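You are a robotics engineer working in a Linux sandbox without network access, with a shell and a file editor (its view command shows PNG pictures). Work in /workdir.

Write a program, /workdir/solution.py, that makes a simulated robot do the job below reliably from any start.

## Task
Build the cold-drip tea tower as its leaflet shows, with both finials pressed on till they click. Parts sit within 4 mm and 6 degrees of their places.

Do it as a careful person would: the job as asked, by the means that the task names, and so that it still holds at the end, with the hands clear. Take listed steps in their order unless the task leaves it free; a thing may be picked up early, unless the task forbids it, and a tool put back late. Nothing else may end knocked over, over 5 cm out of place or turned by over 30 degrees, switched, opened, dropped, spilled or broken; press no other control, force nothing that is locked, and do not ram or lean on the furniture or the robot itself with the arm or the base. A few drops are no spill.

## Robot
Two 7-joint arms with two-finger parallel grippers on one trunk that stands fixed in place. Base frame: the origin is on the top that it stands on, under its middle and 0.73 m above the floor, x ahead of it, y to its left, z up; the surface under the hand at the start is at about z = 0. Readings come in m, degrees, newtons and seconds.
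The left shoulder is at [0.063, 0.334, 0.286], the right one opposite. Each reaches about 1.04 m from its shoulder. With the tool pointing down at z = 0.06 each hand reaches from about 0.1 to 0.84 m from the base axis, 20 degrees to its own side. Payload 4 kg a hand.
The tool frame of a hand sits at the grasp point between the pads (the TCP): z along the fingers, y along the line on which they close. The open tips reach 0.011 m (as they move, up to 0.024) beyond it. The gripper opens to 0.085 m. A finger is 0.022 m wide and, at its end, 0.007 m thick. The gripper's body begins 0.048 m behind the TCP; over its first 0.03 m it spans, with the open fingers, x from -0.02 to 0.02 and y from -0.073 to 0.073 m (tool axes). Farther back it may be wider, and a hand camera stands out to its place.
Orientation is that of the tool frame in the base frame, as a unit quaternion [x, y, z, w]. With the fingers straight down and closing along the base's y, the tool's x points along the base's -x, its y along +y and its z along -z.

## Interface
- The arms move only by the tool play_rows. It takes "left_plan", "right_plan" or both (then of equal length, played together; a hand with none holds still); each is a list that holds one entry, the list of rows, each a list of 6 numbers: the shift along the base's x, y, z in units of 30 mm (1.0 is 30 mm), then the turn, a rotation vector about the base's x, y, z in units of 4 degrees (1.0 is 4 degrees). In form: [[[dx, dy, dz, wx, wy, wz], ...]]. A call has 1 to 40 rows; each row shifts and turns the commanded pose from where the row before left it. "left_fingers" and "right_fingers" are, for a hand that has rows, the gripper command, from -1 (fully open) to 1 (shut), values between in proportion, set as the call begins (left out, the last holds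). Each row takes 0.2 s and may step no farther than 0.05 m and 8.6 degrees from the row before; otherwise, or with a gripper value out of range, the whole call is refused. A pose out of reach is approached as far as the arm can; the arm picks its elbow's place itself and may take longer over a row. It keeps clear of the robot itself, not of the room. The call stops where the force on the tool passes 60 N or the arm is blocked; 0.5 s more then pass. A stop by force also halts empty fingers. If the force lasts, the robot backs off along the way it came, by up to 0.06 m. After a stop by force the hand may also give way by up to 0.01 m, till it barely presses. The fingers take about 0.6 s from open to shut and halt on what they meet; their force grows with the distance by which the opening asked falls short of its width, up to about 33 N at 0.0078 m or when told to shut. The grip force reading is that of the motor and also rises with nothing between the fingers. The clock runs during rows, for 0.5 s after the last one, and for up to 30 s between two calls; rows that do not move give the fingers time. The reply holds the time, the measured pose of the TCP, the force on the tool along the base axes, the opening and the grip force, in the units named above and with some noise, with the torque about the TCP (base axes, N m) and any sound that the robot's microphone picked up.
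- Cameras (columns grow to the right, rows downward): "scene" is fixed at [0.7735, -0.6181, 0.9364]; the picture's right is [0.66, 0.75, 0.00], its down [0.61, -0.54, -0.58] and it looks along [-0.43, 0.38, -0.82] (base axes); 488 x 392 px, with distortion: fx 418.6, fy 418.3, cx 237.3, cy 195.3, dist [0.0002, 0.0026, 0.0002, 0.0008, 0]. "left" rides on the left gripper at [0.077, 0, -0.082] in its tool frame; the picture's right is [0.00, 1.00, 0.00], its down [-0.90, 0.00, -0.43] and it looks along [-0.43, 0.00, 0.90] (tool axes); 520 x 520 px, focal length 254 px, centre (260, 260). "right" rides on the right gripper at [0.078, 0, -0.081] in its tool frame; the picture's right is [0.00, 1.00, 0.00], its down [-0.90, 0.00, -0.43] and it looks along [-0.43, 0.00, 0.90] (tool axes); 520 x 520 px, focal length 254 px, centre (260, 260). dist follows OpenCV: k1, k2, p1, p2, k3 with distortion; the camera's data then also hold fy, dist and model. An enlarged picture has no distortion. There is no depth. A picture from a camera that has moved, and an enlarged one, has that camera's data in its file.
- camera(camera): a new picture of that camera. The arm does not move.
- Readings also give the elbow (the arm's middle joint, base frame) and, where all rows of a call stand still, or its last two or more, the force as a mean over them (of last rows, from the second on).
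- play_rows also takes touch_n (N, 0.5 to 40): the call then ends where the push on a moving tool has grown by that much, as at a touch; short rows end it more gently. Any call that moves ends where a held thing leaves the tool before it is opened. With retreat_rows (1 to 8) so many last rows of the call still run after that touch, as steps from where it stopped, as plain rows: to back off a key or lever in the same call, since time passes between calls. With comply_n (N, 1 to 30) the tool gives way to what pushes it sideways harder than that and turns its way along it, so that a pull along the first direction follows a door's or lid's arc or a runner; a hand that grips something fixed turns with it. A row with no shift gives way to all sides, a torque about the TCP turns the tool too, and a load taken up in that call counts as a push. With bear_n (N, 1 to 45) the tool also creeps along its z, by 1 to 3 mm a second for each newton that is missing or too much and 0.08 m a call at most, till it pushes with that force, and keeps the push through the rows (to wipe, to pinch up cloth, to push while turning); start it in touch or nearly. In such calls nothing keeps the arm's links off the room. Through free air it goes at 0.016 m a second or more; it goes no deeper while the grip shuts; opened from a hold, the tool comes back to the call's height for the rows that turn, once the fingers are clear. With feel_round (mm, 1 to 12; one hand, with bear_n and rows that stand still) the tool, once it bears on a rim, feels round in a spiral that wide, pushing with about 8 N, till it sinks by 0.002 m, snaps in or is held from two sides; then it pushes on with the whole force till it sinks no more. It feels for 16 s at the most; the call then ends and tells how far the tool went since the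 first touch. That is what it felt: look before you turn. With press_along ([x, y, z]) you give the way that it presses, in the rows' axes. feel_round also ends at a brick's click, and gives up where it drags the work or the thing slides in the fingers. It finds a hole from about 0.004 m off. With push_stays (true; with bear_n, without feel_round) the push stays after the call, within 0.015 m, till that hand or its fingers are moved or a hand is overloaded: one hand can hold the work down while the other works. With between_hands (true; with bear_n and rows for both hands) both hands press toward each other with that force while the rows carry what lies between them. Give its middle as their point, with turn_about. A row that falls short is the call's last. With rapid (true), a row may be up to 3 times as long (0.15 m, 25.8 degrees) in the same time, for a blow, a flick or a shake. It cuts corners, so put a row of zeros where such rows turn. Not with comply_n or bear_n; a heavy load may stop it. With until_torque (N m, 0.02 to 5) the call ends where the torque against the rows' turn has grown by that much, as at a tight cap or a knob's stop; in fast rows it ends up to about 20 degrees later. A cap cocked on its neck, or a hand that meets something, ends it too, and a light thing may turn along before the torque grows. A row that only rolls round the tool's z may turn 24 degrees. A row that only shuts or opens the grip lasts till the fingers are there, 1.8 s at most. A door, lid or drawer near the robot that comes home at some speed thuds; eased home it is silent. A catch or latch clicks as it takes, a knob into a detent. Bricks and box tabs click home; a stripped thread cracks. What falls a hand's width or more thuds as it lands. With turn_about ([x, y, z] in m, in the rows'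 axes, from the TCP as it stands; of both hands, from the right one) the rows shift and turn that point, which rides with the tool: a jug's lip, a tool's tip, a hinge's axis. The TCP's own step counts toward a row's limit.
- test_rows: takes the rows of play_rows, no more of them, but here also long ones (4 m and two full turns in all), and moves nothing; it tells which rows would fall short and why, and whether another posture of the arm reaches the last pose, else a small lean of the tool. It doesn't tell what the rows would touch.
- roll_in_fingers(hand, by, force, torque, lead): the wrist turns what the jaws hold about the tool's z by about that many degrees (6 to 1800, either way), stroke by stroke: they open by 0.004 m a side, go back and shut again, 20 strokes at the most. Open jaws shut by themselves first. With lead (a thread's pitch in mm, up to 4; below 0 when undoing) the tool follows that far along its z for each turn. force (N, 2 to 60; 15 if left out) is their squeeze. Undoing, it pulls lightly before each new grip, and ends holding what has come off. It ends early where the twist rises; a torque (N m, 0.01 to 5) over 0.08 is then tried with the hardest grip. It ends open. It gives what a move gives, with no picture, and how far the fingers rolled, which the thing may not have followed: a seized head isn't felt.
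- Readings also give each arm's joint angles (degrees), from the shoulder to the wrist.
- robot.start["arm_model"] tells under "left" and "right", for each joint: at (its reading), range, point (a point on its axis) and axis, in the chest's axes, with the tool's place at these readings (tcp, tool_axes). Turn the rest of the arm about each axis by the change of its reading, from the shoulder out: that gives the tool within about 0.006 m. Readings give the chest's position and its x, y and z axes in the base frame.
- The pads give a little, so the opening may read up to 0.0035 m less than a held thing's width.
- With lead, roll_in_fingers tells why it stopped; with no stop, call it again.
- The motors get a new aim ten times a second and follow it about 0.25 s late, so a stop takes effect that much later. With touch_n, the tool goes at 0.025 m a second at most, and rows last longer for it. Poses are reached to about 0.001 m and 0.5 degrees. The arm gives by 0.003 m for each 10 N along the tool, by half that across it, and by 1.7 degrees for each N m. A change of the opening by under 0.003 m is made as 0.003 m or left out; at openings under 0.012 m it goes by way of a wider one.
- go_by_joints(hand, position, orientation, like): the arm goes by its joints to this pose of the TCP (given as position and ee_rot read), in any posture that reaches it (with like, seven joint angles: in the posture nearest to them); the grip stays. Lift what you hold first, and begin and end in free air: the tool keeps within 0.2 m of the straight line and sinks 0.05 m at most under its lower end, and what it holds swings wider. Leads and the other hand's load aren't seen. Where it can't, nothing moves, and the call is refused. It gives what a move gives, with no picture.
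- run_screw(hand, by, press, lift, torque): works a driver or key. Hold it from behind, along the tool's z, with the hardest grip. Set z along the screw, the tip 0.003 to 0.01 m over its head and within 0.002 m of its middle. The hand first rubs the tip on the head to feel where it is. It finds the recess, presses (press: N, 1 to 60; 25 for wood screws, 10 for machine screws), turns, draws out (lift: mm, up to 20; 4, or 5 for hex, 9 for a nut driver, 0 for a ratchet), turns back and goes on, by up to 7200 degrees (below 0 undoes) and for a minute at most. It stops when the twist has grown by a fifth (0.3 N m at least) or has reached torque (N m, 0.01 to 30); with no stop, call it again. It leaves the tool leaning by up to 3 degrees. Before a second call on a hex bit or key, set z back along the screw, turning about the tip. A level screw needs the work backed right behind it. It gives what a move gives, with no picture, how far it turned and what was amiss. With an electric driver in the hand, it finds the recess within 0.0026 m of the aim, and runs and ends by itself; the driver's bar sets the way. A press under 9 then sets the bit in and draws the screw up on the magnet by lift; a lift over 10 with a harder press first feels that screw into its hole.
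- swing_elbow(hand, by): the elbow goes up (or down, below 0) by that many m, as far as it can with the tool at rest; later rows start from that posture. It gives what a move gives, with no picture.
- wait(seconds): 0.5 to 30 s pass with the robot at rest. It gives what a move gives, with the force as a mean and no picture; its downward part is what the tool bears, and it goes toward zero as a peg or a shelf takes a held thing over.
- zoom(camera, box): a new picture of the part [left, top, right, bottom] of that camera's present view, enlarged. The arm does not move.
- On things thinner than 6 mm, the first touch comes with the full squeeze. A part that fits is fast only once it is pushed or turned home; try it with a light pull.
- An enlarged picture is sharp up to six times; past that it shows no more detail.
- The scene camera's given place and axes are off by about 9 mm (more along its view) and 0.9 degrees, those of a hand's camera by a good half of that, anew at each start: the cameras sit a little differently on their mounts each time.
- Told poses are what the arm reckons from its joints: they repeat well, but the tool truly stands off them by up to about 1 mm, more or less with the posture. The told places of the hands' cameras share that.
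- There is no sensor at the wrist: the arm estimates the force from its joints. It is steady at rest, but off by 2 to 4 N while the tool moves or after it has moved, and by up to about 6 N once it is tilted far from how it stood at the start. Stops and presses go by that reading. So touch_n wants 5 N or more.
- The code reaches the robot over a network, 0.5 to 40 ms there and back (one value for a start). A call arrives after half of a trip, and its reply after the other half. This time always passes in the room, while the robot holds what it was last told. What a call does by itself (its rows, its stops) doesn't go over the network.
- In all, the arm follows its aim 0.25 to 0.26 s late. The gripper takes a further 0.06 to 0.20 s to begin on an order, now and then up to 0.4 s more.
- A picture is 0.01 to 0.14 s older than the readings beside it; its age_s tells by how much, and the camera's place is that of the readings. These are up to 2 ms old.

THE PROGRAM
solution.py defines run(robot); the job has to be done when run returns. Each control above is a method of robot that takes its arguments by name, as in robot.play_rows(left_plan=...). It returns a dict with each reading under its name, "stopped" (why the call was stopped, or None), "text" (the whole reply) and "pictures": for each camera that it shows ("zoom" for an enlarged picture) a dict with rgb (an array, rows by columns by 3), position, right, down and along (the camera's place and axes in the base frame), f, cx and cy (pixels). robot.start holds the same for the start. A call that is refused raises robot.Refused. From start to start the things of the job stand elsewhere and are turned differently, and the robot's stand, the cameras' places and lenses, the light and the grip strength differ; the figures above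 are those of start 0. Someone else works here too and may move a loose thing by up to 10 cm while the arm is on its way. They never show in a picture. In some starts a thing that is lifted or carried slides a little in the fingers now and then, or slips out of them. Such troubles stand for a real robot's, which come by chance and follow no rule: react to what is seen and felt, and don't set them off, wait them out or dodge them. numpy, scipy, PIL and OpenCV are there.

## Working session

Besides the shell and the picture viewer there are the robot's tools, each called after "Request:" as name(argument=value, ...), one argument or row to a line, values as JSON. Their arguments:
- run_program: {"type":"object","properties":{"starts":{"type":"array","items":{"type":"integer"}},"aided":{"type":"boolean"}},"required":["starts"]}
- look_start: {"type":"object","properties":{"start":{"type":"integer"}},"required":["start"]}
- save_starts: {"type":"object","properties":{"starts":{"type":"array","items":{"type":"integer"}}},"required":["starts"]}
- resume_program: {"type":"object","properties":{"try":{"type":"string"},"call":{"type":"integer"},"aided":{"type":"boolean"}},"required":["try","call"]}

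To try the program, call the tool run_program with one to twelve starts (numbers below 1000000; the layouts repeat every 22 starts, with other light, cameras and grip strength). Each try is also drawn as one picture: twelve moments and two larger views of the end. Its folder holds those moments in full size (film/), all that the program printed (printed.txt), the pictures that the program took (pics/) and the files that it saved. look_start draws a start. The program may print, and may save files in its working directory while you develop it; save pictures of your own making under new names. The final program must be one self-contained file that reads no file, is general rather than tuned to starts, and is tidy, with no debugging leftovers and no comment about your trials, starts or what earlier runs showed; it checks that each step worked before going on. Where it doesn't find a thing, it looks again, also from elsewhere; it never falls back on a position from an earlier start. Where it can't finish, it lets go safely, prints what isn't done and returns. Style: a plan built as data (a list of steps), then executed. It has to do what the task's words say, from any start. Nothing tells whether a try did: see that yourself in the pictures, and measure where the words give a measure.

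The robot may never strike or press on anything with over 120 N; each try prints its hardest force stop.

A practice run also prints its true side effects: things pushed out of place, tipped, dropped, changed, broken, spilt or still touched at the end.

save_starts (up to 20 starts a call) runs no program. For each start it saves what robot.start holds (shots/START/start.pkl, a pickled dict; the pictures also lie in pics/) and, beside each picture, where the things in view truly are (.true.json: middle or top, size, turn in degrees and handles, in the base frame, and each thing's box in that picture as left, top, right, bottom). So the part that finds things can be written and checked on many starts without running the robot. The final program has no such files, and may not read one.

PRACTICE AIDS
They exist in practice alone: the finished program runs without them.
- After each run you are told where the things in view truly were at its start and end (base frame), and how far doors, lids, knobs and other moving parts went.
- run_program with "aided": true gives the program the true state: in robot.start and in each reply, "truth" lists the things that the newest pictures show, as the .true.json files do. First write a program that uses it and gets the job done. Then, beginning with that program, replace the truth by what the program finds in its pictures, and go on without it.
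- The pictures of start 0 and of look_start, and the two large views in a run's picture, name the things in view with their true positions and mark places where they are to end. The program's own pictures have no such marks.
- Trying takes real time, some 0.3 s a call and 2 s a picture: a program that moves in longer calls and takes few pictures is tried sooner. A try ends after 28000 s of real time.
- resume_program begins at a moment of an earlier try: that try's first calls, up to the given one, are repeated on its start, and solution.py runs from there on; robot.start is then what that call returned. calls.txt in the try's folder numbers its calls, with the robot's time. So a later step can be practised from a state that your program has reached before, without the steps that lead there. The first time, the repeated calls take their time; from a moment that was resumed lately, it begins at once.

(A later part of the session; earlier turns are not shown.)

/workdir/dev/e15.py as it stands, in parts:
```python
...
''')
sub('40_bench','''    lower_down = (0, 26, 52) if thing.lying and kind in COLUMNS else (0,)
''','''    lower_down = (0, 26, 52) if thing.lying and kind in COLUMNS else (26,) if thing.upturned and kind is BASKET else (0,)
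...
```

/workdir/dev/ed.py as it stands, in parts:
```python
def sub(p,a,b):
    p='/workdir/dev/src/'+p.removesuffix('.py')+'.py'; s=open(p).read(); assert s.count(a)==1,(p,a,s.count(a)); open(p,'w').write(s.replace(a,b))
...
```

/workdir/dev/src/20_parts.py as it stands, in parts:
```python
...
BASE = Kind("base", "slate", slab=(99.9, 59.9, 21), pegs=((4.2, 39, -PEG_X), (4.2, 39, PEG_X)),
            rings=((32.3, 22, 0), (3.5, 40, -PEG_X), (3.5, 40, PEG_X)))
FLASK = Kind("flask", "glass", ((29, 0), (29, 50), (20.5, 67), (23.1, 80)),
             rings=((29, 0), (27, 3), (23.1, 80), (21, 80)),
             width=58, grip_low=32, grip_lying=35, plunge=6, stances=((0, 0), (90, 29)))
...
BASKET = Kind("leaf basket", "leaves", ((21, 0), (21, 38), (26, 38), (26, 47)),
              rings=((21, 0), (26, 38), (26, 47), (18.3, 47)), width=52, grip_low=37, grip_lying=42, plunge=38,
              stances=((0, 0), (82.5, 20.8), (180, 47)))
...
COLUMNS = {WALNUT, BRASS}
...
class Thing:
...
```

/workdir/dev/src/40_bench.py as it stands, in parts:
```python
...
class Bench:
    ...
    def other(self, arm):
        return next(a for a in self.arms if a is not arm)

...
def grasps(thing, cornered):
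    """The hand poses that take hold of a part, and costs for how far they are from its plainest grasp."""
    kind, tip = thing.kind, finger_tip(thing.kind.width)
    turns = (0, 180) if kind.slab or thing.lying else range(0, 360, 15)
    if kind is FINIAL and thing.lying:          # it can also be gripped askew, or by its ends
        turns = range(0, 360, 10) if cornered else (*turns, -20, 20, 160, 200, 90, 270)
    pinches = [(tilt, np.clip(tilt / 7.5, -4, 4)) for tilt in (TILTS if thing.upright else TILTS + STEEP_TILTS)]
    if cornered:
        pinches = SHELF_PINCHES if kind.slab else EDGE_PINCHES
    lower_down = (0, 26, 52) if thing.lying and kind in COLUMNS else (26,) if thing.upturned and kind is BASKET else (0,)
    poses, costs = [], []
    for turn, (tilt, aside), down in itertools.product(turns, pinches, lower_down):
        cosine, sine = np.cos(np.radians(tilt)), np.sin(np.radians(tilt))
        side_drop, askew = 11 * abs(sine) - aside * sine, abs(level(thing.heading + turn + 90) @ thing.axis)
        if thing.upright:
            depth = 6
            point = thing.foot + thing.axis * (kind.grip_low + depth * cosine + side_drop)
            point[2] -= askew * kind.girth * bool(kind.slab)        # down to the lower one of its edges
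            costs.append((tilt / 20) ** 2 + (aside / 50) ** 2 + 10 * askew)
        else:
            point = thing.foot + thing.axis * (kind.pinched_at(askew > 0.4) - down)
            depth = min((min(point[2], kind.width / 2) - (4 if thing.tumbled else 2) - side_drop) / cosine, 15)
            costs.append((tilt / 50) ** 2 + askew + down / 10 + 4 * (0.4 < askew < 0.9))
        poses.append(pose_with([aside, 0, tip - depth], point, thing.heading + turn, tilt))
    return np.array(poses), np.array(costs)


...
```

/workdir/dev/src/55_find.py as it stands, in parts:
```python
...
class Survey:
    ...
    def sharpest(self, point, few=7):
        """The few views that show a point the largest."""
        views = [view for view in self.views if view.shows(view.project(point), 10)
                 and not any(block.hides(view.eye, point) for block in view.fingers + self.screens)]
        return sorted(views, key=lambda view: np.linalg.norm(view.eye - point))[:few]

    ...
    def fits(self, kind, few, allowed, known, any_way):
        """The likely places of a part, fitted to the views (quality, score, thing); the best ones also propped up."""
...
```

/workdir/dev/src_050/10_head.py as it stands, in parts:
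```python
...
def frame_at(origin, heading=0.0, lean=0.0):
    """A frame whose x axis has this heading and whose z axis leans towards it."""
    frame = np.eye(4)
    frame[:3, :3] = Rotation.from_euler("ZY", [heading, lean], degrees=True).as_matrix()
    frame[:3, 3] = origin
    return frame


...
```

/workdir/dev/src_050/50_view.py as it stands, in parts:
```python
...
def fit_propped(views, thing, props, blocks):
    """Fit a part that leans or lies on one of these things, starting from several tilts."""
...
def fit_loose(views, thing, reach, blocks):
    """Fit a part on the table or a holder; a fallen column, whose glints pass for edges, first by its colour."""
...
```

```bash
cd /workdir/dev; cat src/55_find.py; cat mk.sh; cat fk.sh; nproc
```

```text
# ---------------------------------------------------------------- finding things by their colour

# Brightness, red against green and green against blue, as logarithms against the table's, and their spreads.
SHADES = [
    ("table", (0, 0, 0), (0.15, 0.03, 0.045)),
    ("table", (-0.3, 0.05, 0.05), (0.2, 0.035, 0.05)),
    ("beech", (0.2, -0.06, -0.06), (0.08, 0.02, 0.03)),
    ("glass", (-0.14, -0.13, -0.13), (0.14, 0.06, 0.055)),
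    ("slate", (-0.47, -0.2, -0.32), (0.18, 0.035, 0.04)),
    ("walnut", (-0.48, 0.17, 0.02), (0.24, 0.06, 0.12)),
    ("walnut", (-0.2, 0.04, -0.18), (0.16, 0.06, 0.08)),
    ("brass", (-0.2, 0.06, 0.55), (0.45, 0.15, 0.25)),
    ("leaves", (-0.92, -0.23, -0.13), (0.2, 0.06, 0.08)),
    ("paper", (0.35, -0.19, -0.3), (0.25, 0.04, 0.05)),
    ("paper", (0.1, -0.17, -0.27), (0.3, 0.05, 0.06)),
    ("other", (-0.8, -0.1, -0.15), (0.6, 0.25, 0.25)),
]
TINTS = sorted({tint for tint, _, _ in SHADES})
# The tints that speak for each look; a glint on glass is as white as paper.
LOOKS = {tint: {tint} for tint in TINTS} | {"glass": {"glass", "paper"}, "grey": {"slate", "paper", "leaves", "other"},
                                            "not wood": {*TINTS} - {"table", "beech"}}
VOTES = np.array([[tint in tints for tints in LOOKS.values()] for tint in TINTS], float)
CELL, LAYER = 4, 8
GRID = np.mgrid[-240:900:CELL, -760:520:CELL, :1][..., 0].transpose(1, 2, 0).astype(float)


def tint_shares(view, blocks):
    """For each pixel the share, in percent, that each tint has in it; all zero where one of the blocks shows."""
    logs = np.log(cv2.GaussianBlur(view.rgb.astype(np.float32), None, 0.7) + 4)
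    shades = np.dstack([logs.mean(2), logs[..., 0] - logs[..., 1], logs[..., 1] - logs[..., 2]])
    wooden = (np.abs(shades - [5.2, 0.3, 0.4]) < [0.85, 0.2, 0.2]).all(2)
    shares = np.zeros((*wooden.shape, len(TINTS)), np.float32)
    if wooden.any():
        shades -= np.median(shades[wooden], axis=0)
        for tint, mean, spread in SHADES:
            odds = np.exp(-0.5 * (((shades - mean) / spread) ** 2).sum(2)) / np.prod(spread) ** 0.7
            shares[..., TINTS.index(tint)] += odds + 1e-3 * (tint == "other")
        shares /= shares.sum(2, keepdims=True)
    pixels = (np.mgrid[:104, :104].T + 0.5) * len(wooden) / 104
    rays = unit(np.dstack([pixels - view.centre, np.full((104, 104), view.focal)])) @ view.frame[:3, :3].T
    far = view.eye + rays * view.eye[2] / np.maximum(-rays[..., 2:], 0.1)
    hidden = np.any([block.hides(view.eye, far, 3) for block in view.fingers + view.load + blocks], axis=0)
    shares[cv2.resize(hidden.astype(np.uint8), wooden.shape, interpolation=cv2.INTER_NEAREST) > 0] = 0
    return np.round(100 * shares).astype(np.uint8)


def probes(kind, lying, stress):
    """Points in a part, with weights that sum to 1, and points just beside it, with weights that sum to -1.

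    The weights grow with a power of the part's radius there.
    """
    if kind.slab:
        spread = np.array(list(itertools.product(np.linspace(-1, 1, 8), np.linspace(-1, 1, 8))))
        rim = spread[np.abs(spread).max(1) == 1]
        flat = np.vstack([spread * np.subtract(kind.slab[:2], 5), rim * np.add(kind.slab[:2], 8)])
        weights = np.append(np.full(len(spread), 1 / len(spread)), np.full(len(rim), -1 / len(rim)))
        return np.column_stack([flat, np.full(len(flat), kind.slab[2])]), weights
    heights = np.linspace(2 if lying or kind.tint == "glass" else max(kind.grip_low - 8, 2), kind.height - 2, 8)
    radii = np.interp(heights, *np.transpose(kind.profile)[::-1])
    weights = radii ** stress / (radii ** stress).sum()
    rings = [*zip(0.6 * radii, heights, weights), *zip(radii + 8, heights, -weights * (1 - 0.3 * lying))]
    rings += [(3, -7, -0.15), (3, kind.height + 7, -0.15)] * lying
    return np.vstack([circle(r, z, count=8) for r, z, _ in rings]), np.repeat([ring[2] / 8 for ring in rings], 8)


class Survey:
    """What several views together show of the room over the table, besides some blocks that are known."""

    def __init__(self, views, blocks, screens=None):
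        self.views, self.screens = views, blocks if screens is None else screens
        self.shares = [tint_shares(view, blocks) for view in views]
        self.layers = {}

    def layer(self, tint, z):
        """Over GRID, how much the views speak for a tint at a height: from -0.3 to 0.7, and 0 where unseen."""
        z = LAYER * round(z / LAYER)
        if z not in self.layers:
            total = np.zeros((*GRID.shape[:2], len(TINTS)), np.float32)
            for view, shares in zip(self.views, self.shares):
                pixels = view.project(GRID + UP * z)
                shown = view.shows(pixels)
                columns, rows = np.round(pixels[shown]).astype(int).T
                total[shown] += shares[rows, columns]
            seen = total.sum(2, keepdims=True)
            votes = total @ VOTES
            self.layers[z] = np.round(100 * (votes - 0.3 * seen) / (seen + 100)).astype(np.int8)
        return self.layers[z][..., list(LOOKS).index(tint)] * np.float32(0.01)

    def table_edge(self):
        """The frame of the table's front edge, where the wood ends to the robot's left or ahead."""
        wood = (self.layer("table", 0) + self.layer("beech", 0)).ravel()
        seen = wood != 0
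        drops = []
        for heading in range(10, 120):
            strips = np.clip(GRID.reshape(-1, 3)[seen] @ level(heading) // CELL, 0, 160).astype(int)
            summed = np.cumsum(np.bincount(strips, wood[seen] + 0.1, 161))
            drops += [(2 * summed[i] - summed[i - 10] - summed[i + 10], heading, i + 1) for i in range(60, 150)]
        _, heading, strip = max(drops)
        return frame_at(level(heading) * strip * CELL, heading - 90)

    def candidates(self, kind, stance, allowed, few, stress=2):
        """The few best places (score, thing) for a part that rests so, among the allowed cells of GRID."""
        lying = stance[0] % 180 != 0
        points, weights = probes(kind, lying, stress)
        tint = "not wood" if stance[0] and (kind.tint in ("glass", "leaves") or not stress) else kind.tint
        span = 360 if lying else 180 if kind.slab else 1
        frames = [stood(kind, stance, np.zeros(3), heading)
                  for heading in np.arange(0, span, np.clip(450 / max(kind.radius, kind.height / 2), 3, 15))]
        best, which, found = np.zeros(GRID.shape[:2]), np.zeros(GRID.shape[:2], int), []
        for index, frame in enumerate(frames):
            score = sum(weight * np.roll(self.layer(tint, point[2]), -np.rint(point[:2] / CELL).astype(int), (0, 1))
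                        for weight, point in zip(weights.tolist(), placed(frame, points)))
            better = allowed & (score > best)
            best[better], which[better] = score[better], index
        while len(found) < few and best.max() > 0.08:
            cell = np.unravel_index(best.argmax(), best.shape)
            thing = Thing(kind, frame_at(GRID[cell]) @ frames[which[cell]])
            found.append((best[cell], thing))
            best[np.linalg.norm(GRID - GRID[cell], axis=2) < max(30, 1.5 * kind.girth)] = 0
        return found

    def tumbled(self, thing, known, stress):
        """Near a rod, the place and attitude (score, thing) for which the tints and the known things speak most."""
        kind, chance = thing.kind, np.random.default_rng(0)
        (points, weights), grip = probes(kind, True, stress), UP * kind.grip_lying
        points = np.vstack([points, np.linspace(0, UP * kind.height, 8)])
        near = [other for other in known if np.linalg.norm(other.middle - thing.middle) < other.kind.radius + 150]
        tint = "not wood" if kind is NEEDLE else kind.tint
        volume = np.dstack([self.layer(tint, z) for z in range(0, LOOSE_HEIGHT, LAYER)])
        pivots, turns = np.tile(placed(thing.frame, grip), (1500, 1)), Rotation.identity(1500)
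        for shift, turn in zip(np.geomspace(20, 1, 7), np.geomspace(90, 1.5, 7)):
            pivots = pivots + chance.normal(0, shift, pivots.shape)
            turns = Rotation.from_rotvec(chance.normal(0, turn, pivots.shape), degrees=True) * turns
            spread = pivots[:, None] + (points - grip) @ turns.as_matrix().transpose(0, 2, 1)
            votes = map_coordinates(volume, ((spread[:, :-8] - GRID[0, 0]) / [CELL, CELL, LAYER]).T, order=1)
            scores = weights @ votes - unrest(spread[:, -8:], near)
            best = np.argsort(-scores)[:50].repeat(30)
            pivots, turns = pivots[best], turns[best]
        return scores.max(), Thing(kind, aimed(pivots[0], turns[0].apply(UP)) @ frame_at(-grip))

    def sharpest(self, point, few=7):
        """The few views that show a point the largest."""
        views = [view for view in self.views if view.shows(view.project(point), 10)
                 and not any(block.hides(view.eye, point) for block in view.fingers + self.screens)]
        return sorted(views, key=lambda view: np.linalg.norm(view.eye - point))[:few]

    def places(self, kind, few, allowed, known, any_way):
        """Likely places (score, thing) for a part, in its usual stance or in any way that it may have fallen."""
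        places = [place for stance in kind.stances[:None if any_way else 1]
                  for place in self.candidates(kind, stance, allowed, few)]
        if any_way and kind in RODS:
            likeliest = sorted(places, key=lambda place: -place[0])[:few]
            places += [self.tumbled(thing, known, 1) for _, thing in likeliest]
        if any_way and kind is NEEDLE:          # its head may be hard to tell from what it lies on, but not its stem
            stems = self.candidates(kind, kind.stances[-1], allowed, 2, stress=0)
            places += [self.tumbled(thing, known, 0) for _, thing in stems]
        if any_way and kind is FLASK:           # it may stand on the base, against which its tint doesn't show
            places += [(0.2, Thing(kind, base.frame @ frame_at([x, y, 22]))) for base in known if base.kind is BASE
                       for x in (-14, 14) for y in (-42, -14, 14, 42)]
        return [place for place in places if place[0] > 0.15]

    def fits(self, kind, few, allowed, known, any_way):
        """The likely places of a part, fitted to the views (quality, score, thing); the best ones also propped up."""
        reach, fits = np.clip(0.6 * kind.radius, 8, 16), []
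        for score, thing in self.places(kind, few, allowed, known, any_way):
            fits.append((fit_loose(self.sharpest(thing.middle), thing, reach, self.screens), score, thing))
        for _, score, thing in sorted(fits, key=lambda each: -each[0] - each[1])[:few - 1]:
            props = [other for other in known if other.gap_to(thing) < 10]
            if any_way and props and kind not in RODS:
                thing = thing.copy()
                fits.append((fit_propped(self.sharpest(thing.middle), thing, props, self.screens), score, thing))
        return fits

    def find(self, kinds, allowed, known, any_way, mistaken):
        """As many parts of these kinds as the views plainly show in the allowed cells, apart from the known things.

        A place counts for less each time that it has already proved mistaken.
        """
        rated, kinds, found = [], list(kinds), []
        for kind in dict.fromkeys(kinds):
            for quality, score, thing in self.fits(kind, kinds.count(kind) + 3, allowed, known, any_way):
                quality -= 0.1 * sum(old.kind is kind and thing.apart(old) < 10 for old in mistaken)
                if quality > 0.3 and all(block.distance(thing.middle) > 0 for block in self.screens):
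                    thing.views = tuple(self.sharpest(thing.middle, 4)) if thing.tumbled else ()
                    doubt = 0.08 * thing.tumbled + 0.25 / max(len(self.sharpest(thing.middle)), 1)
                    rated.append((quality + score / 4 - doubt, thing))
        for _, thing in sorted(rated, key=lambda pair: -pair[0]):
            if thing.kind in kinds and not any(overlap(thing, other) for other in known + found):
                kinds.remove(thing.kind)
                found.append(thing)
        return found


def unrest(lines, known):
    """A handicap for rods, given as points along them, that would hover or cut into something.

    A rod rests with both its halves on the table or on known things, unless it is stuck in the rack.
    """
    def gaps(things):
        return np.min([lines[..., 2]] + [block.distance(lines) for thing in things for block in thing.blocks()], axis=0)

    racks, others = gaps(t for t in known if t.kind is RACK), gaps(t for t in known if t.kind is not RACK)
    hover = np.maximum(np.minimum(racks, others).reshape(len(lines), 2, -1).min(2) - 14, 0).sum(1)
    return 0.01 * (hover * ((racks > 0) | (lines[..., 2] < 3)).all(1) - np.minimum(others.min(1), 0))


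def overlap(a, b):
    """Whether two things would have to share their room; rods may lean on one another, or stand in the rack."""
    depth = 3 if a.kind is b.kind or {a.kind, b.kind} <= RODS | {RACK} else 6

    def inside(thing, other):
        points = np.linspace(thing.foot, thing.top, 9)
        if not {a.kind, b.kind} <= RODS | {RACK}:
            points = np.vstack([points, thing.points])
        return (np.min([block.distance(points) for block in other.blocks()], axis=0) < -depth).sum()

    for part, holder in ((a, b), (b, a)):
        if holder.kind in (REST, RAIL):
            return False
        if holder.kind is RACK and part.kind in RODS:
            return inside(part, holder) > 2 * (part.foot[2] > 3)
    return inside(a, b) + inside(b, a) > 0
#!/bin/bash
cd /workdir; cat dev/src/[1-7]*.py > solution.py; [ "$1" = final ] || cat dev/rec.py dev/tail.py >> solution.py; python -c "import ast;ast.parse(open('solution.py').read())"; wc -l solution.py
#!/bin/bash
# fk.sh from to
export OMP_NUM_THREADS=1 OPENBLAS_NUM_THREADS=1; cd /workdir/dev
timeout ${T:-570} python fake.py $(seq $1 2 $2) > o1.txt 2>&1 &  timeout ${T:-570} python fake.py $(seq $(($1+1)) 2 $2) > o2.txt 2>&1; wait
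cat o1.txt o2.txt | uniq | sed "s/panel 6: seat the//; s/'fin://g; s/'//g" | cut -c1-150 | awk '/^[0-9]+ ok/{n++; if(p)print; p=0; next}{print; p=($0 !~ /^[0-9]+ LEFT/)}END{print n" ok"}'
2
```

```bash
cd /workdir/dev; cat > e16.py <<'EOF'
from ed import sub
sub('55_find', '''        if any_way and kind is FLASK:           # it may stand on the base, against which its tint doesn't show
            places += [(0.2, Thing(kind, base.frame @ frame_at([x, y, 22]))) for base in known if base.kind is BASE
                       for x in (-14, 14) for y in (-42, -14, 14, 42)]
''', '')
sub('55_find', '''                fits.append((fit_propped(self.sharpest(thing.middle), thing, props, self.screens), score, thing))
''', '''                fits.append((fit_propped(self.sharpest(thing.middle), thing, props, self.screens), score, thing))
        bases = [other for other in known if other.kind is BASE and kind is FLASK and any_way]
        for base, x, y in itertools.product(bases, (-14, 14), (-42, -14, 14, 42)):
            thing = Thing(kind, base.frame @ frame_at([x, y, 22]))      # on the base only its edges tell of the flask
            fits.append((fit_loose(self.sharpest(thing.middle), thing, reach, self.screens) - 0.14, 0.2, thing))
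''')
sub('40_bench', '''    lower_down = (0, 26, 52) if thing.lying and kind in COLUMNS else (26,) if thing.upturned and kind is BASKET else (0,)
''', '''    lower_down = (0, 26, 52) if thing.lying and kind in COLUMNS else (26 if thing.upturned and kind is BASKET else 0,)
''')
EOF
python e16.py; awk 'length>120 {print FILENAME": "FNR}' src/*; sed -n 105,175p src/40_bench.py; cat t38.py | head -60
```

```text
    """How far an upright part can slide down before it leaves the fingers."""
    return kind.height - kind.grip_low


def lift_height(thing):
    """How far over its grasp the hand is clear of a part, and the part of its holder."""
    if thing.lying:
        return 50
    return max(slide_room(thing.kind) + 22, 60)


def resting(thing):
    """The frame in which a part that is let go comes to rest: the nearest of its stances."""
    lean, z = min(thing.kind.stances, key=lambda stance: abs(stance[0] - thing.lean) + abs(stance[1] - thing.foot[2]))
    return frame_at([*thing.foot[:2], z], heading_of(thing.axis) if lean else thing.heading, lean)


def grasps(thing, cornered):
    """The hand poses that take hold of a part, and costs for how far they are from its plainest grasp."""
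    kind, tip = thing.kind, finger_tip(thing.kind.width)
    turns = (0, 180) if kind.slab or thing.lying else range(0, 360, 15)
    if kind is FINIAL and thing.lying:          # it can also be gripped askew, or by its ends
        turns = range(0, 360, 10) if cornered else (*turns, -20, 20, 160, 200, 90, 270)
    pinches = [(tilt, np.clip(tilt / 7.5, -4, 4)) for tilt in (TILTS if thing.upright else TILTS + STEEP_TILTS)]
    if cornered:
        pinches = SHELF_PINCHES if kind.slab else EDGE_PINCHES
    lower_down = (0, 26, 52) if thing.lying and kind in COLUMNS else (26 if thing.upturned and kind is BASKET else 0,)
    poses, costs = [], []
    for turn, (tilt, aside), down in itertools.product(turns, pinches, lower_down):
        cosine, sine = np.cos(np.radians(tilt)), np.sin(np.radians(tilt))
        side_drop, askew = 11 * abs(sine) - aside * sine, abs(level(thing.heading + turn + 90) @ thing.axis)
        if thing.upright:
            depth = 6
            point = thing.foot + thing.axis * (kind.grip_low + depth * cosine + side_drop)
            point[2] -= askew * kind.girth * bool(kind.slab)        # down to the lower one of its edges
            costs.append((tilt / 20) ** 2 + (aside / 50) ** 2 + 10 * askew)
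        else:
            point = thing.foot + thing.axis * (kind.pinched_at(askew > 0.4) - down)
            depth = min((min(point[2], kind.width / 2) - (4 if thing.tumbled else 2) - side_drop) / cosine, 15)
            costs.append((tilt / 50) ** 2 + askew + down / 10 + 4 * (0.4 < askew < 0.9))
        poses.append(pose_with([aside, 0, tip - depth], point, thing.heading + turn, tilt))
    return np.array(poses), np.array(costs)


def upright_tilt(grip):
    """The hand's tilt at which a part, held so, stands upright."""
    return np.degrees(np.arctan2(-grip[0, 2], -grip[2, 2]))


def placements(kind, grip, seat):
    """The hand poses that put a part, held so, upright on a seat."""
    headings = heading_of(seat[:3, 0]) + np.arange(0, 360, 180 if kind.slab else 15)
    return np.array([pose_with(grip[:3, 3], seat[:3, 3], heading, upright_tilt(grip)) for heading in headings])


def awkwardness(arm, poses, opening, rise, blocks):
    """A cost for working at each pose and up to a height over it; infinite where that can't be done."""
    column = np.stack([raised(poses, height) for height in np.linspace(0, rise, 4)], 1)
    room, hand = arm.joint_room(column).min(1), hand_spheres(opening)
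    for barred in arm.barred:
        apart = np.column_stack([(poses - barred)[:, :2], wrap(poses - barred)[:, 3:]])
        room[(np.abs(apart) < (25, 25, 20, 8)).all(1)] = 0
    cost = np.full(len(poses), np.inf)
    able = np.flatnonzero(room > 0)
    if len(able):
        spread = column[able].reshape(-1, 5)
        gap = np.minimum(hand_gap(spread, hand, blocks), arm.link_gap(spread, blocks)).reshape(len(able), -1).min(1)
        gap = np.minimum(gap, hand_gap(poses[able], hand, [carpet(0)]) + 8)
        _, lift, _, _, bend, twist = arm.posture(poses[able])[0].T
        cost[able] = np.where(gap < 2.5, np.inf, 20 / np.clip(gap, 2.5, 30) + 8 / (np.minimum(room[able], 30) + 2)
                              + (twist / 130) ** 2 + (np.minimum(lift - 10, 0) / 20) ** 2
# offline re-run of every search after a loss: t38.py GLOB [entry ...]
from lg import *
from drop_set import TN
ims=[]; only=[int(a) for a in sys.argv[2:]]
for run in sorted(glob.glob('/workdir/runs/'+sys.argv[1]+'/log.pkl')):
    run=run.split('/')[-2]; L=Log(run)
    for i in marks(L,'search')[1:]:
        if only and i not in only: continue
        j=next((j for j in range(i+1,len(L.log)) if L.log[j][0]=='mark'),len(L.log))
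        ns=[kw['n'] for n,kw,r in L.log[i:j] if n=='view'][:4]
        if not ns: continue
        b=full_bench(L,i); vs=[L.view(n) for n in ns]
        B=Builder.__new__(Builder); B.bench=b; B.rig=type('R',(),dict(arms=b.arms)); n=len(b.loose); want=B.wanted(); t0=time.time()
        if only:
            f0=fit_loose
            def spy(views,thing,*a,**k):
                m=thing.middle; q=f0(views,thing,*a,**k); print('   cand',thing.kind.name,m.round(0),'->',thing.middle.round(0),round(heading_of(thing.axis)),round(thing.lean),'q %.2f'%q); return q
            Survey.find.__globals__['fit_loose']=spy
        B.take_stock(vs,True); new=b.loose[n:]
        if not new: print(run[-8:],i,[k.name for k in want],'NOT FOUND'); continue
        for x in new:
            T=[t for v in vs for t in v.truth if t['name']==TN[x.kind.name]][::-1]
            if not T: print(run,i,x.kind.name,'FALSE',x.middle.round(0)); continue
            t=min(T,key=lambda t:np.linalg.norm(np.array(t['centre'])*1000-x.middle)); c=np.array(t['centre'])*1000
            s=Survey([],[],B.screens(x)); s.views=vs; q=fit(s.sharpest(x.middle),[x.copy()],sliding(0.5),s.screens)
            print(run[-8:],i,'%-13s'%x.kind.name,'tilt',t['tilt'],'| q %.2f'%q,(x.middle-c).round(1),'lean %.0f'%x.lean,'T'*x.tumbled,'%.1fs'%(time.time()-t0))
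            if x.lean>10: ims.append(crop(s.sharpest(x.middle)[0] if s.sharpest(x.middle) else vs[0],x,S=260,gain=1.1,pad=1.5))
if ims: sheet(ims[:36],6)
```

```bash
cd /workdir/dev; cat src/70_job.py
```

```text
# ---------------------------------------------------------------- doing the job

TOUCH = 8                     # newtons that count as a touch
ATTEMPTS = 16                 # how often a step may be begun
# Where each hand looks to take in the table: along and across its front edge.
LOOKOUTS = {"left": ((560, -130), (300, -130), (60, -200), (90, -480)),
            "right": ((130, -480), (320, -480), (330, -200), (680, -110), (620, -280), (560, -500))}
# From where a hand looks at one spot: turn, tilt and distance.
ROUND_VIEWS = ((-100, 0, 250), (-40, -25, 270), (0, 0, 370), (40, 25, 270), (100, 0, 250))
SEARCH_VIEWS = ((-70, 25, 340), (0, -25, 340), (0, 0, 360), (70, 25, 340))
CLOSE_VIEWS = ((-60, 0, 220), (60, 0, 220))
# Where a part is offered to its seat, one after the other: along and across the hand's heading.
OFFERS = ((0, 0), (0, 0), (2, 0), (-2, 0), (0, 1.5), (0, -1.5))


class Builder:
    """The skills that the plan's steps call for."""

    def __init__(self, robot):
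        self.rig = Rig(robot)
        self.bench = Bench(self.rig.arms)
        self.pressed = []

    # -------- moving

    def check_hold(self, arm):
        """Make sure that a held part is still in the fingers, and not caught by a thinner bit farther up."""
        thing = arm.held
        if thing and arm.opening < 3:
            arm.held = None
            raise Missing(thing)
        if thing and arm.opening < arm.span - 5:
            arm.span, arm.holds_true = arm.opening, False
            arm.grip = nudged(arm.grip, [0, 0, -slide_room(thing.kind) + 8, 0, 0, 0])
            raise Setback(f"the {thing.kind.name} has slipped down in the fingers")

    def refuse(self, arm, goal):
        """Give up a goal, so that another one is chosen next time."""
        arm.barred.append(goal)
        raise NoPath(f"no clear path for the {arm.name} hand")

    def arrive(self, arm, goal, reply):
        """Check that a move has ended at its goal, with the part still in the fingers."""
        if reply["stopped"]:
            self.rig.call("wait", seconds=1)
        self.check_hold(arm)
        if "leant on" in reply["text"]:
            self.refuse(arm, goal)
        if np.linalg.norm(arm.pose[:3] - goal[:3]) > 5:
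            raise Setback(f"the {arm.name} hand was held up: {reply['stopped'] or 'out of reach'}")

    def go(self, arm, goal, opening=None, clear_of=0):
        """Travel to a pose, in stages if need be, clear of all that is known and of a height over the table."""
        blocks = self.bench.obstacles(arm, parked=False) + [carpet(clear_of)]
        self.raise_elbow(arm, blocks, DRIFT)
        for _ in range(6):
            poses = route(arm, goal, arm.laden(max(arm.opening, opening or 0)), blocks)
            if poses is None:
                break
            self.arrive(arm, poses[-1], self.rig.play(arm, poses, opening))
            there = np.allclose(tool_frame(poses[-1]), tool_frame(goal), atol=0.01)
            self.raise_elbow(arm, blocks, arm.most_drift(arm.joints, goal, blocks) if there else 3)
            if there:
                return
        self.refuse(arm, goal)

    def raise_elbow(self, arm, blocks, drift):
        """Put an elbow that has drifted aside by this much up again: all the way, if the hand has room to stray."""
        goal = arm.pose
        if abs(arm.joints[2]) > drift and arm.can_unfold(arm.joints, goal, arm.laden(arm.opening), blocks):
            with contextlib.suppress(Refusal):
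                self.arrive(arm, goal, self.rig.unfold(arm, goal))
        for _ in range(3):
            if abs(arm.joints[2]) > drift and arm.can_swing(arm.joints, goal, blocks):
                self.arrive(arm, goal, self.rig.call("swing_elbow", hand=arm.name, by=0.3))

    def check_links(self, arm, goal):
        """Make sure that the links stay clear of everything on the way straight down to a pose, if need be elbow up."""
        poses, blocks = straight(arm.pose, goal, 12), self.bench.obstacles(arm)
        for _ in range(2):
            _, elbows = arm.follow(poses)
            if arm.link_gap(poses[:len(elbows)], blocks, elbows).min() > -5:
                return
            self.raise_elbow(arm, blocks + [carpet(0)], 3)
        self.refuse(arm, goal)

    def slide(self, arm, goal, **options):
        if goal[2] < arm.pose[2] - 3:
            self.check_links(arm, goal)
        self.arrive(arm, goal, self.rig.line(arm, goal, **options))

    def rise(self, arm, height):
        self.slide(arm, raised(pose_of(arm.aim), height), stride=10)

    def lower(self, arm, goal, force=TOUCH):
        """Go down towards a pose till the hand, or what it holds, bears on something."""
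        self.check_links(arm, goal)
        reply = self.rig.line(arm, goal, stride=3, touch_n=force)
        self.arrive(arm, arm.pose, reply)

    def park(self, arm, clear_of=0):
        pose = self.bench.park_pose(arm)
        if np.linalg.norm(arm.pose[:3] - pose[:3]) > 10:
            self.go(arm, pose, clear_of=clear_of)

    def use(self, arm, clear_of=0):
        """Leave the table to one arm."""
        self.park(self.bench.other(arm), clear_of)

    def overlook(self, arm, pose, heights, opening=None):
        """Go to the first of these heights over a pose at which the hand has room."""
        poses = np.array([raised(pose, height) for height in heights])
        costs = awkwardness(arm, poses, opening or arm.opening, 0, self.bench.obstacles(arm))
        self.go(arm, poses[np.argmax(costs < 5) if costs.min() < 5 else -1], opening)

    # -------- finding

    def visit(self, arm, looks, clear_of):
        """Go to these looks (point, turn, tilt, distance), as far as the arm can, and take a picture at each."""
        self.use(arm, clear_of)
        for look in looks:
            with contextlib.suppress(NoPath):
                self.go(arm, vantage(self.bench, arm, *look, clear_of), None if arm.held else FULL_OPENING, clear_of)
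                yield self.rig.picture(arm)

    def scan_table(self, turn, clear_of):
        return [view for arm in self.rig.arms for view in self.visit(
            arm, [(placed(self.bench.edge, [*spot, 0]), turn, 0, 450) for spot in LOOKOUTS[arm.name]], clear_of)]

    def get_ready(self):
        """Raise the arms, find the table, the leaflet and the base, gauge the cameras and find the parts."""
        bench, rig = self.bench, self.rig
        for arm in rig.arms:
            if arm.pose[2] < 340:
                self.slide(arm, raised(arm.pose, 340 - arm.pose[2]))
        for arm in rig.arms:
            rig.unfold(arm, bench.park_pose(arm))
        left, right = rig.arms
        self.go(left, left.from_polar([400, -20, 420, 0, 0]))
        views = [rig.picture(left), rig.picture(right)]
        bench.edge = Survey(views, bench.fixtures()).table_edge()
        for turn in (0, 50, -50):
            views += self.scan_table(turn, 280)
            survey = Survey(views, bench.fixtures())
            bench.edge = survey.table_edge()
            found = [survey.candidates(kind, kind.stances[0], bench.on_table(GRID), 1) for kind in (LEAFLET, BASE)]
            if all(best and best[0][0] > 0.25 for best in found):
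                bench.leaflet, bench.base = (best[0][1] for best in found)
                break
        else:
            raise Setback("the base and the leaflet were not found")
        for arm in reversed(rig.arms):
            views += self.gauge_camera(arm)
        for reach in (60, 10):
            fit(views, [bench.leaflet], sliding(reach, 3), MAST)
        for turn in (None, 50, -50):
            if set(self.wanted()) - {RACK}:
                views += [] if turn is None else self.scan_table(turn, LOOSE_HEIGHT)
                self.take_stock(views, False)
        self.search(left)
        bench.holders += [Thing(kind, shelf.frame @ frame_at([x, 0, -shelf.foot[2]])) for kind, x in REST_PARTS
                          for shelf in bench.loose if shelf.kind is SHELF and shelf.foot[2] > 0 and not shelf.tumbled]

    def gauge_camera(self, arm):
        """Look at the base from all round to learn how the camera sits; the wide views taken for it."""
        base = self.bench.base
        for _ in range(3):
            wide, close, arm.mount = [], [], np.eye(4)
            for view in self.visit(arm, [(base.foot, *wish) for wish in ROUND_VIEWS], LOOSE_HEIGHT):
                wide.append(view)
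                close.append(self.rig.picture(arm, base.points, 25))
            if len(wide) > 2:
                match_readings(arm, wide)
                if calibrate(arm, wide + close, base, self.bench.fixtures()) > 0.55:
                    return wide
            self.find_tower(arm)
        raise Setback(f"the {arm.name} camera could not be gauged")

    def find_tower(self, arm):
        """Find the base anew near its last place, and with it all that stands on it."""
        bench, base = self.bench, self.bench.base
        top = max(LOOSE_HEIGHT, *(thing.points[:, 2].max() for thing in bench.tower()))
        views = list(self.visit(arm, [(base.foot, turn, 0, top + 260) for turn in (-70, 0, 70)], top))
        near = np.linalg.norm(GRID - base.foot, axis=2) < 160
        for _, found in Survey(views, bench.fixtures()).candidates(BASE, BASE.stances[0], near, 2):
            turn = wrap(2 * (found.heading - base.heading)) / 2
            change = frame_at(found.foot, base.heading + turn) @ np.linalg.inv(base.frame)
            if self.fit_tower(views, change, sliding(14, 6)):
                return

    def fit_tower(self, views, change, freedoms):
        """Fit the tower, moved by a change, to these views; whether they plainly show it, and it is left there."""
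        fits = []
        for share in (0.25, 1):
            tower = [Thing(thing.kind, change @ thing.frame) for thing in self.bench.tower()]
            fits.append((fit(views, tower, np.multiply(freedoms, share), self.bench.fixtures()), tower))
        quality, tower = max(fits, key=lambda pair: pair[0])
        if quality < BASE.plain:
            return False
        for thing, seen in zip(self.bench.tower(), tower):
            thing.frame = seen.frame
        return True

    def wanted(self):
        """The kinds of the parts that are still needed and have no known place."""
        kinds = [step.kind for step in PLAN if step.action == "seat"] + [RACK]
        for thing in self.bench.things() + [arm.held for arm in self.rig.arms if arm.held]:
            if thing.kind in kinds:
                kinds.remove(thing.kind)
        return kinds

    def take_stock(self, views, any_way):
        """Add the wanted parts that these views show, in their usual stances or in any way."""
        bench = self.bench
        blocks = bench.fixtures() + [block for thing in bench.tower() + bench.loose for block in thing.blocks()]
        allowed = bench.on_table(GRID) & np.all([block.distance(GRID + UP * 10) > 4 for block in blocks], axis=0)
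        survey = Survey(views, blocks + [bench.floor()], self.screens(None))
        for thing in survey.find(self.wanted(), allowed, bench.things(), any_way, bench.mistaken):
            (bench.holders if thing.kind is RACK else bench.loose).append(thing)

    def review(self, views):
        """Put right the places of the loose parts that these views take in; forget those that are gone from them."""
        for thing in list(self.bench.loose):
            blocks = self.screens(thing)
            showing = [view for view in views
                       if np.linalg.norm(view.eye - thing.middle) < 500 and shown_share(view, thing, blocks) > 0.6]
            tries = [(thing.frame, sliding(2), 0), (thing.frame, sliding(6), 0.1)]
            least = 0.37 if thing.kind.tint == "glass" or thing.kind is NEEDLE else 0.45
            if len(showing) > 1 and fit_best(showing, thing, tries, blocks) < least:
                self.bench.loose.remove(thing)

    def search(self, arm, near=None):
        """Look for the wanted parts: round the place where one was last seen, then all over the table."""
        views = []
        if near is not None:
            views += self.visit(arm, [(near * [1, 1, 0], *wish) for wish in SEARCH_VIEWS], LOOSE_HEIGHT)
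            self.review(views)
            self.take_stock(views, True)
        for turn in (50, -50):
            if set(self.wanted()) - {RACK}:
                views += self.scan_table(turn, LOOSE_HEIGHT)
                self.review(views)
                self.take_stock(views, True)
                self.bench.mistaken.clear()

    def screens(self, thing):
        """The blocks that may hide a thing from a camera."""
        return self.bench.fixtures() + solid_blocks(other for other in self.bench.things() if other is not thing)

    def sight(self, arm, thing, reach, earlier=()):
        """Look closely at a loose part and put its place right; the view that was taken."""
        before, blocks = thing.frame, self.screens(thing)
        views = [*earlier, self.rig.picture(arm, thing.points, reach + 4)]
        fitter = fit_any_way if thing.kind is FINIAL and reach >= 8 else fit_loose
        quality = fitter([*thing.views, *views], thing, reach, blocks)
        if thing.views:
            quality = fit(views, [thing.copy()], sliding(1), blocks)
        if quality < thing.kind.plain:
            thing.frame = before
            raise Missing(thing)
        return views[-1]

    def examine(self, thing):
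        """Look closely at a loose part from several sides and put its place right."""
        arm = self.busy_arm()
        looks = self.visit(arm, [(thing.middle, *wish) for wish in CLOSE_VIEWS], LOOSE_HEIGHT)
        self.sight(arm, thing, 9, [self.rig.picture(arm, thing.points, 13) for _ in looks][:-1])

    def check_neighbours(self, arm, thing):
        """Make sure that the tall parts round one are still where the hand's way takes them to be."""
        near = [other for other in self.bench.loose if other is not thing and other.kind.height > 40
                and np.linalg.norm(other.foot - thing.foot) < 220
                and not any(other.apart(old) < 10 for old in self.bench.mistaken)]
        view = near and self.rig.picture(arm)
        for other in near:
            blocks = self.screens(other)
            if shown_share(view, other, blocks) > 0.6 and all(
                    fit([view], [other.copy()], sliding(reach), blocks) < 0.45 for reach in (2, 6)):
                self.sight(arm, other, 9)

    # -------- picking

    def take_hold(self, arm, thing, grasp):
        """Shut the fingers on a part by this grasp; False if the look from above calls for a new choice."""
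        rise, opening = lift_height(thing), ready_opening(thing.kind)
        hold, expected = np.linalg.inv(thing.frame) @ tool_frame(grasp), thing.points
        self.overlook(arm, grasp, np.linspace(max(rise, 160 - grasp[2]), rise, 4), opening)
        self.sight(arm, thing, 9)
        if np.linalg.norm(thing.points - expected, axis=1).max() > 5:
            return False
        self.check_neighbours(arm, thing)
        self.slide(arm, raised(pose_of(thing.frame @ hold), rise), stride=5, touch_n=TOUCH)
        view = self.sight(arm, thing, 4)
        self.slide(arm, raised(pose_of(thing.frame @ hold), rise))
        self.slide(arm, pose_of(thing.frame @ hold), stride=5, touch_n=TOUCH)
        self.sight(arm, thing, 1.5, [view])
        self.slide(arm, pose_of(thing.frame @ hold))
        self.rig.fingers(arm, 0)
        if not -4.5 < arm.opening - (2 * thing.kind.profile[0][0] if thing.upturned else thing.kind.width) < 11:
            self.rig.fingers(arm, opening)
            raise Missing(thing)
        return True

    def pick(self, arm, thing, grasp):
        """Take a part and lift it clear; whether it is in the hand. A grasp that goes wrong is not chosen again."""
        self.use(arm)
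        try:
            if not self.take_hold(arm, thing, grasp):
                return False
        except Setback:
            arm.barred.append(grasp)
            raise
        self.bench.loose.remove(thing)
        arm.take(thing)
        self.rise(arm, lift_height(thing))
        return True

    def let_go(self, arm):
        """Open the fingers and rise clear of the part."""
        thing, arm.held = arm.held, None
        self.rig.fingers(arm, ready_opening(thing.kind))
        self.rise(arm, max(lift_height(thing) - 10, thing.points[:, 2].max() + 30 - arm.pose[2]))

    def put_down(self, arm, pose):
        """Lower the held part at a pose till it rests, and leave it there."""
        thing = arm.held
        self.go(arm, raised(pose, lift_height(Thing(thing.kind, tool_frame(pose) @ arm.grip))))
        self.lower(arm, raised(pose, -4))
        if arm.pose[2] - pose[2] > slide_room(thing.kind):
            self.refuse(arm, pose)
        thing.frame = resting(thing)
        self.bench.loose.append(thing)
        self.let_go(arm)

    def put_back(self, arm):
        self.put_down(arm, way_back(self.bench, arm))

    def drag(self, arm, pose, opening, shift):
        """Put the finger tips into a part or round it, and draw it along the table."""
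        self.use(arm)
        self.go(arm, raised(pose, 60), opening)
        self.slide(arm, pose, stride=5, touch_n=TOUCH)
        self.rig.fingers(arm, 0)
        self.rig.line(arm, shifted(pose, shift), stride=5, touch_n=TOUCH)
        self.rig.fingers(arm, opening)
        self.rise(arm, 60)

    def shift(self, things, seat):
        """Stand up or move one of these parts, none of which can be seated from where it is, or make room round it."""
        ways = [best_shift(self.bench, thing, seat) for thing in things]
        if not any(ways):
            for arm in self.rig.arms:
                arm.barred.clear()
            self.examine(things[0])
            ways = [best_shift(self.bench, things[0], seat)]
        if not any(ways) and (way := way_out(self.bench, things[0])):
            self.drag(*way)
            raise Missing(things[0], "had to be dragged into the open")
        if not any(ways) and not any(ways := [way_aside(self.bench, things[0])]):
            raise Missing(things[0], "cannot be reached")
        _, thing, arm, grasp, pose = min(filter(None, ways), key=lambda way: way[0])
        if self.pick(arm, thing, grasp):
            self.put_down(arm, pose)
            self.bench.used_spots.append(thing.middle * [1, 1, 0])

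    def fetch(self, step):
        """Get the part of a step into a hand that can seat it."""
        for _ in range(8):
            things, seat = [thing for thing in self.bench.loose if thing.kind is step.kind], self.bench.seat(step)
            if not things:
                raise Setback(f"no {step.kind.name} was found")
            way = best_way(self.bench, things, seat)
            if way is None:
                self.shift(things, seat)
            elif self.pick(way[2], way[1], way[3]):
                return way[2]
        raise Setback(f"the {step.kind.name} was not picked up")

    # -------- seating

    def sight_tower(self, arm, reach, earlier=()):
        """Look at the tower and put its place right; this view and the earlier ones."""
        points = np.vstack([thing.points for thing in self.bench.tower()])
        views = [*earlier, self.rig.picture(arm, points, reach + 4)]
        freedoms, change = sliding(reach, reach / 3), frame_at(-UP * self.bench.base.foot[2])
        if earlier:
            freedoms, change = freedoms + [[0, 0, 1, 0, 0, 0]], np.eye(4)
        if not self.fit_tower(views, change, freedoms):
            raise Missing(self.bench.base)
        return views

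    def line_up(self, arm, step):
        """See the seat from both sides, then hold the part just over it; the pose in which the part will sit."""
        bench, thing = self.bench, arm.held
        poses, costs = placement_costs(bench, arm, thing, arm.grip, bench.seat(step))
        if not np.isfinite(costs.min()):
            arm.barred.append(arm.source)
            self.put_back(arm)
            raise Setback(f"the {thing.kind.name} cannot be seated as it was held")
        choice, low, views = costs.argmin(), thing.kind.plunge + 25, []
        high = max(max(part.points[:, 2].max() for part in bench.tower()) + 25 - step.z, low + 25)
        aside = level(poses[choice, 3] + 90) * (80 if thing.kind.slab else 35)
        aside *= np.sign(aside @ (arm.pose - poses[choice])[:3])
        for shift, height in ((aside, high), (-aside, low + 15)):
            with contextlib.suppress(NoPath):
                self.overlook(arm, shifted(poses[choice], shift), np.linspace(height, low + 10, 4))
                views = self.sight_tower(arm, 3 if views else 8, views)
        self.go(arm, raised(placements(thing.kind, arm.grip, bench.seat(step))[choice], low))
        views = self.sight_tower(arm, 2 if views else 8, views)
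        views.append(self.rig.picture(arm, np.vstack([thing.points, thing.points - UP * (low + 10)]), 4))
        if not fit_held(views[-1], arm):
            arm.holds_true = False
            arm.barred += [arm.source] * (thing.kind is SHELF)
            raise Setback(f"the {thing.kind.name} has turned in the fingers")
        for support in bench.supports(step).values():
            fit(views, [support], sliding(1.5, 0.5 * bool(support.kind.slab)), self.screens(support))
        return placements(thing.kind, arm.grip, bench.seat(step))[choice]

    def offer(self, arm, step, along, across):
        """Lower the held part onto its seat, so far off the seen place; whether it went all the way down."""
        goal = self.line_up(arm, step)
        goal = shifted(goal, along * level(goal[3]) + across * level(goal[3] + 90))
        lowest = self.bench.seat(step)[2, 3] + min(step.kind.plunge / 2, 6)
        self.slide(arm, raised(goal, step.kind.plunge + 10), stride=5, touch_n=14)
        for force in (TOUCH, 14):
            self.lower(arm, raised(goal, -force * 0.6), force)
            if step.kind is FINIAL or arm.held.foot[2] > lowest:
                straight_still = fit_held(self.rig.picture(arm, arm.held.points, 12), arm)
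                if step.kind is FINIAL and not straight_still:
                    break
            if arm.held.foot[2] <= lowest:
                return True
        self.rise(arm, lowest + step.kind.plunge + 25 - arm.held.foot[2])
        return False

    def seat(self, step):
        """Bring a part to its seat, lower it by feel, let go and look at it."""
        if step not in self.bench.built:
            arm = next((arm for arm in self.rig.arms if arm.held), None) or self.fetch(step)
            if not any(self.offer(arm, step, *offset) for offset in OFFERS):
                self.put_back(arm)
                raise Setback(f"the {step.kind.name} did not go down onto its seat")
            self.bench.built[step] = Thing(step.kind, self.bench.seat(step))
            self.let_go(arm)
        self.inspect(self.busy_arm(), step)

    def inspect(self, arm, step):
        """Make sure that a part sits in its place, with looks from elsewhere if the first one leaves a doubt."""
        bench, thing, closes = self.bench, self.bench.built[step], []
        looks = self.visit(arm, [(thing.middle, *wish) for wish in CLOSE_VIEWS], LOOSE_HEIGHT)
        for view in itertools.chain([None], looks):
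            if view:
                self.sight_tower(arm, 6)
            expected = thing.frame
            closes.append(self.rig.picture(arm, thing.points, 10))
            quality = fit(closes[-1:], [thing], sliding(5, bool(thing.kind.slab)), self.screens(thing))
            if quality > thing.kind.plain and np.linalg.norm(thing.foot - expected[:3, 3]) < 3:
                return
            thing.frame = expected
        del bench.built[step]
        qualities = [fit(closes, [thing], tumbling(thing, reach), self.screens(thing)) for reach in (9, 6, 3)]
        if qualities[-1] < thing.kind.plain or thing.kind.plunge > lift_height(thing):
            raise Missing(thing)
        bench.loose.append(thing)
        raise Setback(f"the {thing.kind.name} sits askew")

    def press(self, step):
        """Press a finial home with the tips of the shut fingers, till it clicks."""
        bench, rig = self.bench, self.rig
        seated = next(done for done in bench.built if done.kind is FINIAL and done.x == step.x)
        finial = bench.built[seated]

        def on_top(heading):
            return pose_with([0, 0, finger_tip(0)], finial.foot + UP * FINIAL.height, heading, 0)

        poses = np.array([on_top(heading) for heading in range(0, 360, 15)])
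        costs = np.array([awkwardness(arm, poses, 0, 30, bench.obstacles(arm, finial))
                          + 2 * (arm is not self.busy_arm()) for arm in rig.arms])
        which, choice = np.unravel_index(costs.argmin(), costs.shape)
        arm = rig.arms[which]
        self.use(arm)
        self.go(arm, raised(poses[choice], 30), 0)
        self.sight_tower(arm, 4)
        self.inspect(arm, seated)
        pose = on_top(poses[choice, 3])
        self.go(arm, raised(pose, 30), 0)
        for force in (18, 26, 34):
            if rig.snaps == len(self.pressed):
                self.slide(arm, raised(pose, 6))
                rig.line(arm, raised(pose, -force), stride=1.2, touch_n=force)
        self.slide(arm, raised(pose, 30))
        if rig.snaps == len(self.pressed):
            raise Setback("the finial did not click")
        self.pressed.append(step)
        rig.snaps = len(self.pressed)
        finial.frame = frame_at(UP * (step.z - seated.z)) @ finial.frame

    # -------- the whole

    def busy_arm(self):
        """The arm that is farther from where it waits."""
        return max(self.rig.arms, key=lambda arm: np.linalg.norm(arm.pose[:3] - self.bench.park_pose(arm)[:3]))

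    def recover(self, setback, afresh):
        """Get the hands into free air, empty if afresh, and the knowledge of the table right again."""
        bench, arm, near = self.bench, self.busy_arm(), None
        if arm.pose[2] < LOOSE_HEIGHT + 30:
            self.rig.line(arm, raised(arm.pose, 60), stride=5, touch_n=15)
        if isinstance(setback, NoPath) and (afresh or arm.holds_true or not arm.held):
            with contextlib.suppress(NoPath):
                self.park(arm)
        if arm.held and (afresh or not arm.holds_true):
            self.put_back(arm)
        if isinstance(setback, Missing) and setback.thing is bench.base:
            self.find_tower(arm)
        elif isinstance(setback, Missing):
            bench.mistaken.append(setback.thing)
            near = setback.thing.middle if len(bench.mistaken) < 4 else None
            bench.loose = [thing for thing in bench.loose if thing is not setback.thing]
        if not arm.held:
            self.search(arm, near)

    def carry_out(self, plan):
        """Do the steps in their order, going back to one whose part has come off; those that are not done."""
        done, begun, setback = set(), dict.fromkeys(plan, 0), None
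        while to_do := [step for step in plan if step not in done or step.action == "seat"
                        and step not in self.bench.built]:
            step = to_do[0]
            begun[step] += 1
            if begun[step] > ATTEMPTS:
                break
            try:
                if setback:
                    self.recover(setback, begun[step] % 4 == 0)
                getattr(self, step.action)(step)
                done.add(step)
                setback = None
                self.bench.forget_setbacks()
            except Setback as trouble:
                print(f"{step}: {trouble}")
                setback = trouble
        return to_do

    def stand_back(self):
        """Put back whatever is still held and take both hands away."""
        for arm in sorted(self.rig.arms, key=lambda arm: arm is not self.busy_arm()):
            for _ in range(2):
                with contextlib.suppress(Setback):
                    if arm.held:
                        self.put_back(arm)
                    self.park(arm)


def run(robot):
    builder, to_do = Builder(robot), PLAN
    try:
        builder.get_ready()
        to_do = builder.carry_out(PLAN)
    except Setback as setback:
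        print(f"Could not begin: {setback}")
    builder.stand_back()
    print("Not done: " + "; ".join(map(str, to_do)) if to_do else "The tower is built.")
```

```bash
cd /workdir/dev; ./mk.sh; export OMP_NUM_THREADS=1 OPENBLAS_NUM_THREADS=1; (timeout 100 python t38.py '050_start457' 253 | grep -v cand | tail -5) & (timeout 100 python t38.py '050_start440' 802 | grep -v cand | tail -5); wait; grep -n "def best_shift" -A40 src/40_bench.py
```

```text
2384 solution.py
start457 253 flask         tilt 0 | q 0.56 [-0.4 -0.1 -0. ] lean 0 T 3.6s
start440 802 leaf basket   tilt 180 | q 0.60 [ 0.7  0.5 -0.5] lean 180  3.6s
270:def best_shift(bench, thing, seat, last=False):
271-    """The best way (cost, thing, arm, grasp, hand pose) to put a part down so that it can be seated, or None.
272-
273-    A part is stood up; if that is hard where it lies, it is first laid down another way, unless this is the last go.
274-    """
275-    start = thing.frame
276-
277-    def followed_up(ways):
278-        for cost, arm, grasp, pose in ways:
279-            thing.frame = resting(Thing(thing.kind, tool_frame(pose) @ grip_of(grasp, thing)))
280-            onward = best_way(bench, [thing], seat) or thing.lying and best_shift(bench, thing, seat, True)
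281-            thing.frame = start
282-            if onward:
283-                yield cost + onward[0], thing, arm, grasp, pose
284-
285-    found = []
286-    for stance in sorted(thing.kind.stances):
287-        lays = 80 < stance[0] < 180 and not (last or thing.upright or any(way[0] < 15 for way in found))
288-        if stance == (0, 0) or lays:
289-            ways = shifts(bench, thing, stance, 2 if last else 30)
290-            found += itertools.islice(followed_up(ways[:80]), 1 if last else 8)
291-    return min(found, key=lambda way: way[0], default=None)
292-
293-
294-def way_aside(bench, thing):
295-    """The best way (cost, neighbour, arm, grasp, hand pose) to move a loose neighbour away from a part, or None."""
296-    gaps = {other: other.gap_to(thing) for other in bench.loose if other is not thing and other.points[:, 2].min() < 3}
297-    for other in sorted(gaps, key=gaps.get):
298-        stance = min(other.kind.stances, key=lambda stance: (abs(stance[0] - other.lean), stance[1]))
299-        for cost, *way in shifts(bench, other, stance, 30) if gaps[other] < 60 else []:
300-            return cost, other, *way
301-    return None
302-
303-
304-def handles(thing):
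305-    """The hand poses by which a shelf can be dragged by its hole or a needle by its stem, and the opening for them."""
306-    if thing.kind is SHELF and thing.upright:
307-        return np.array([pose_with(UP * finger_tip(0), thing.foot + UP * (3 + abs(tilt) / 6), heading, tilt)
308-                         for heading in range(0, 360, 30) for tilt in (0, -15, 15)]), 0
309-    points = placed(thing.frame, [UP * 12, UP * 40]) if thing.kind is NEEDLE and thing.lying else []
310-    return np.array([pose_with(UP * (finger_tip(0) - min(point[2] - 1, 5)), point, thing.heading + turn, tilt)
```

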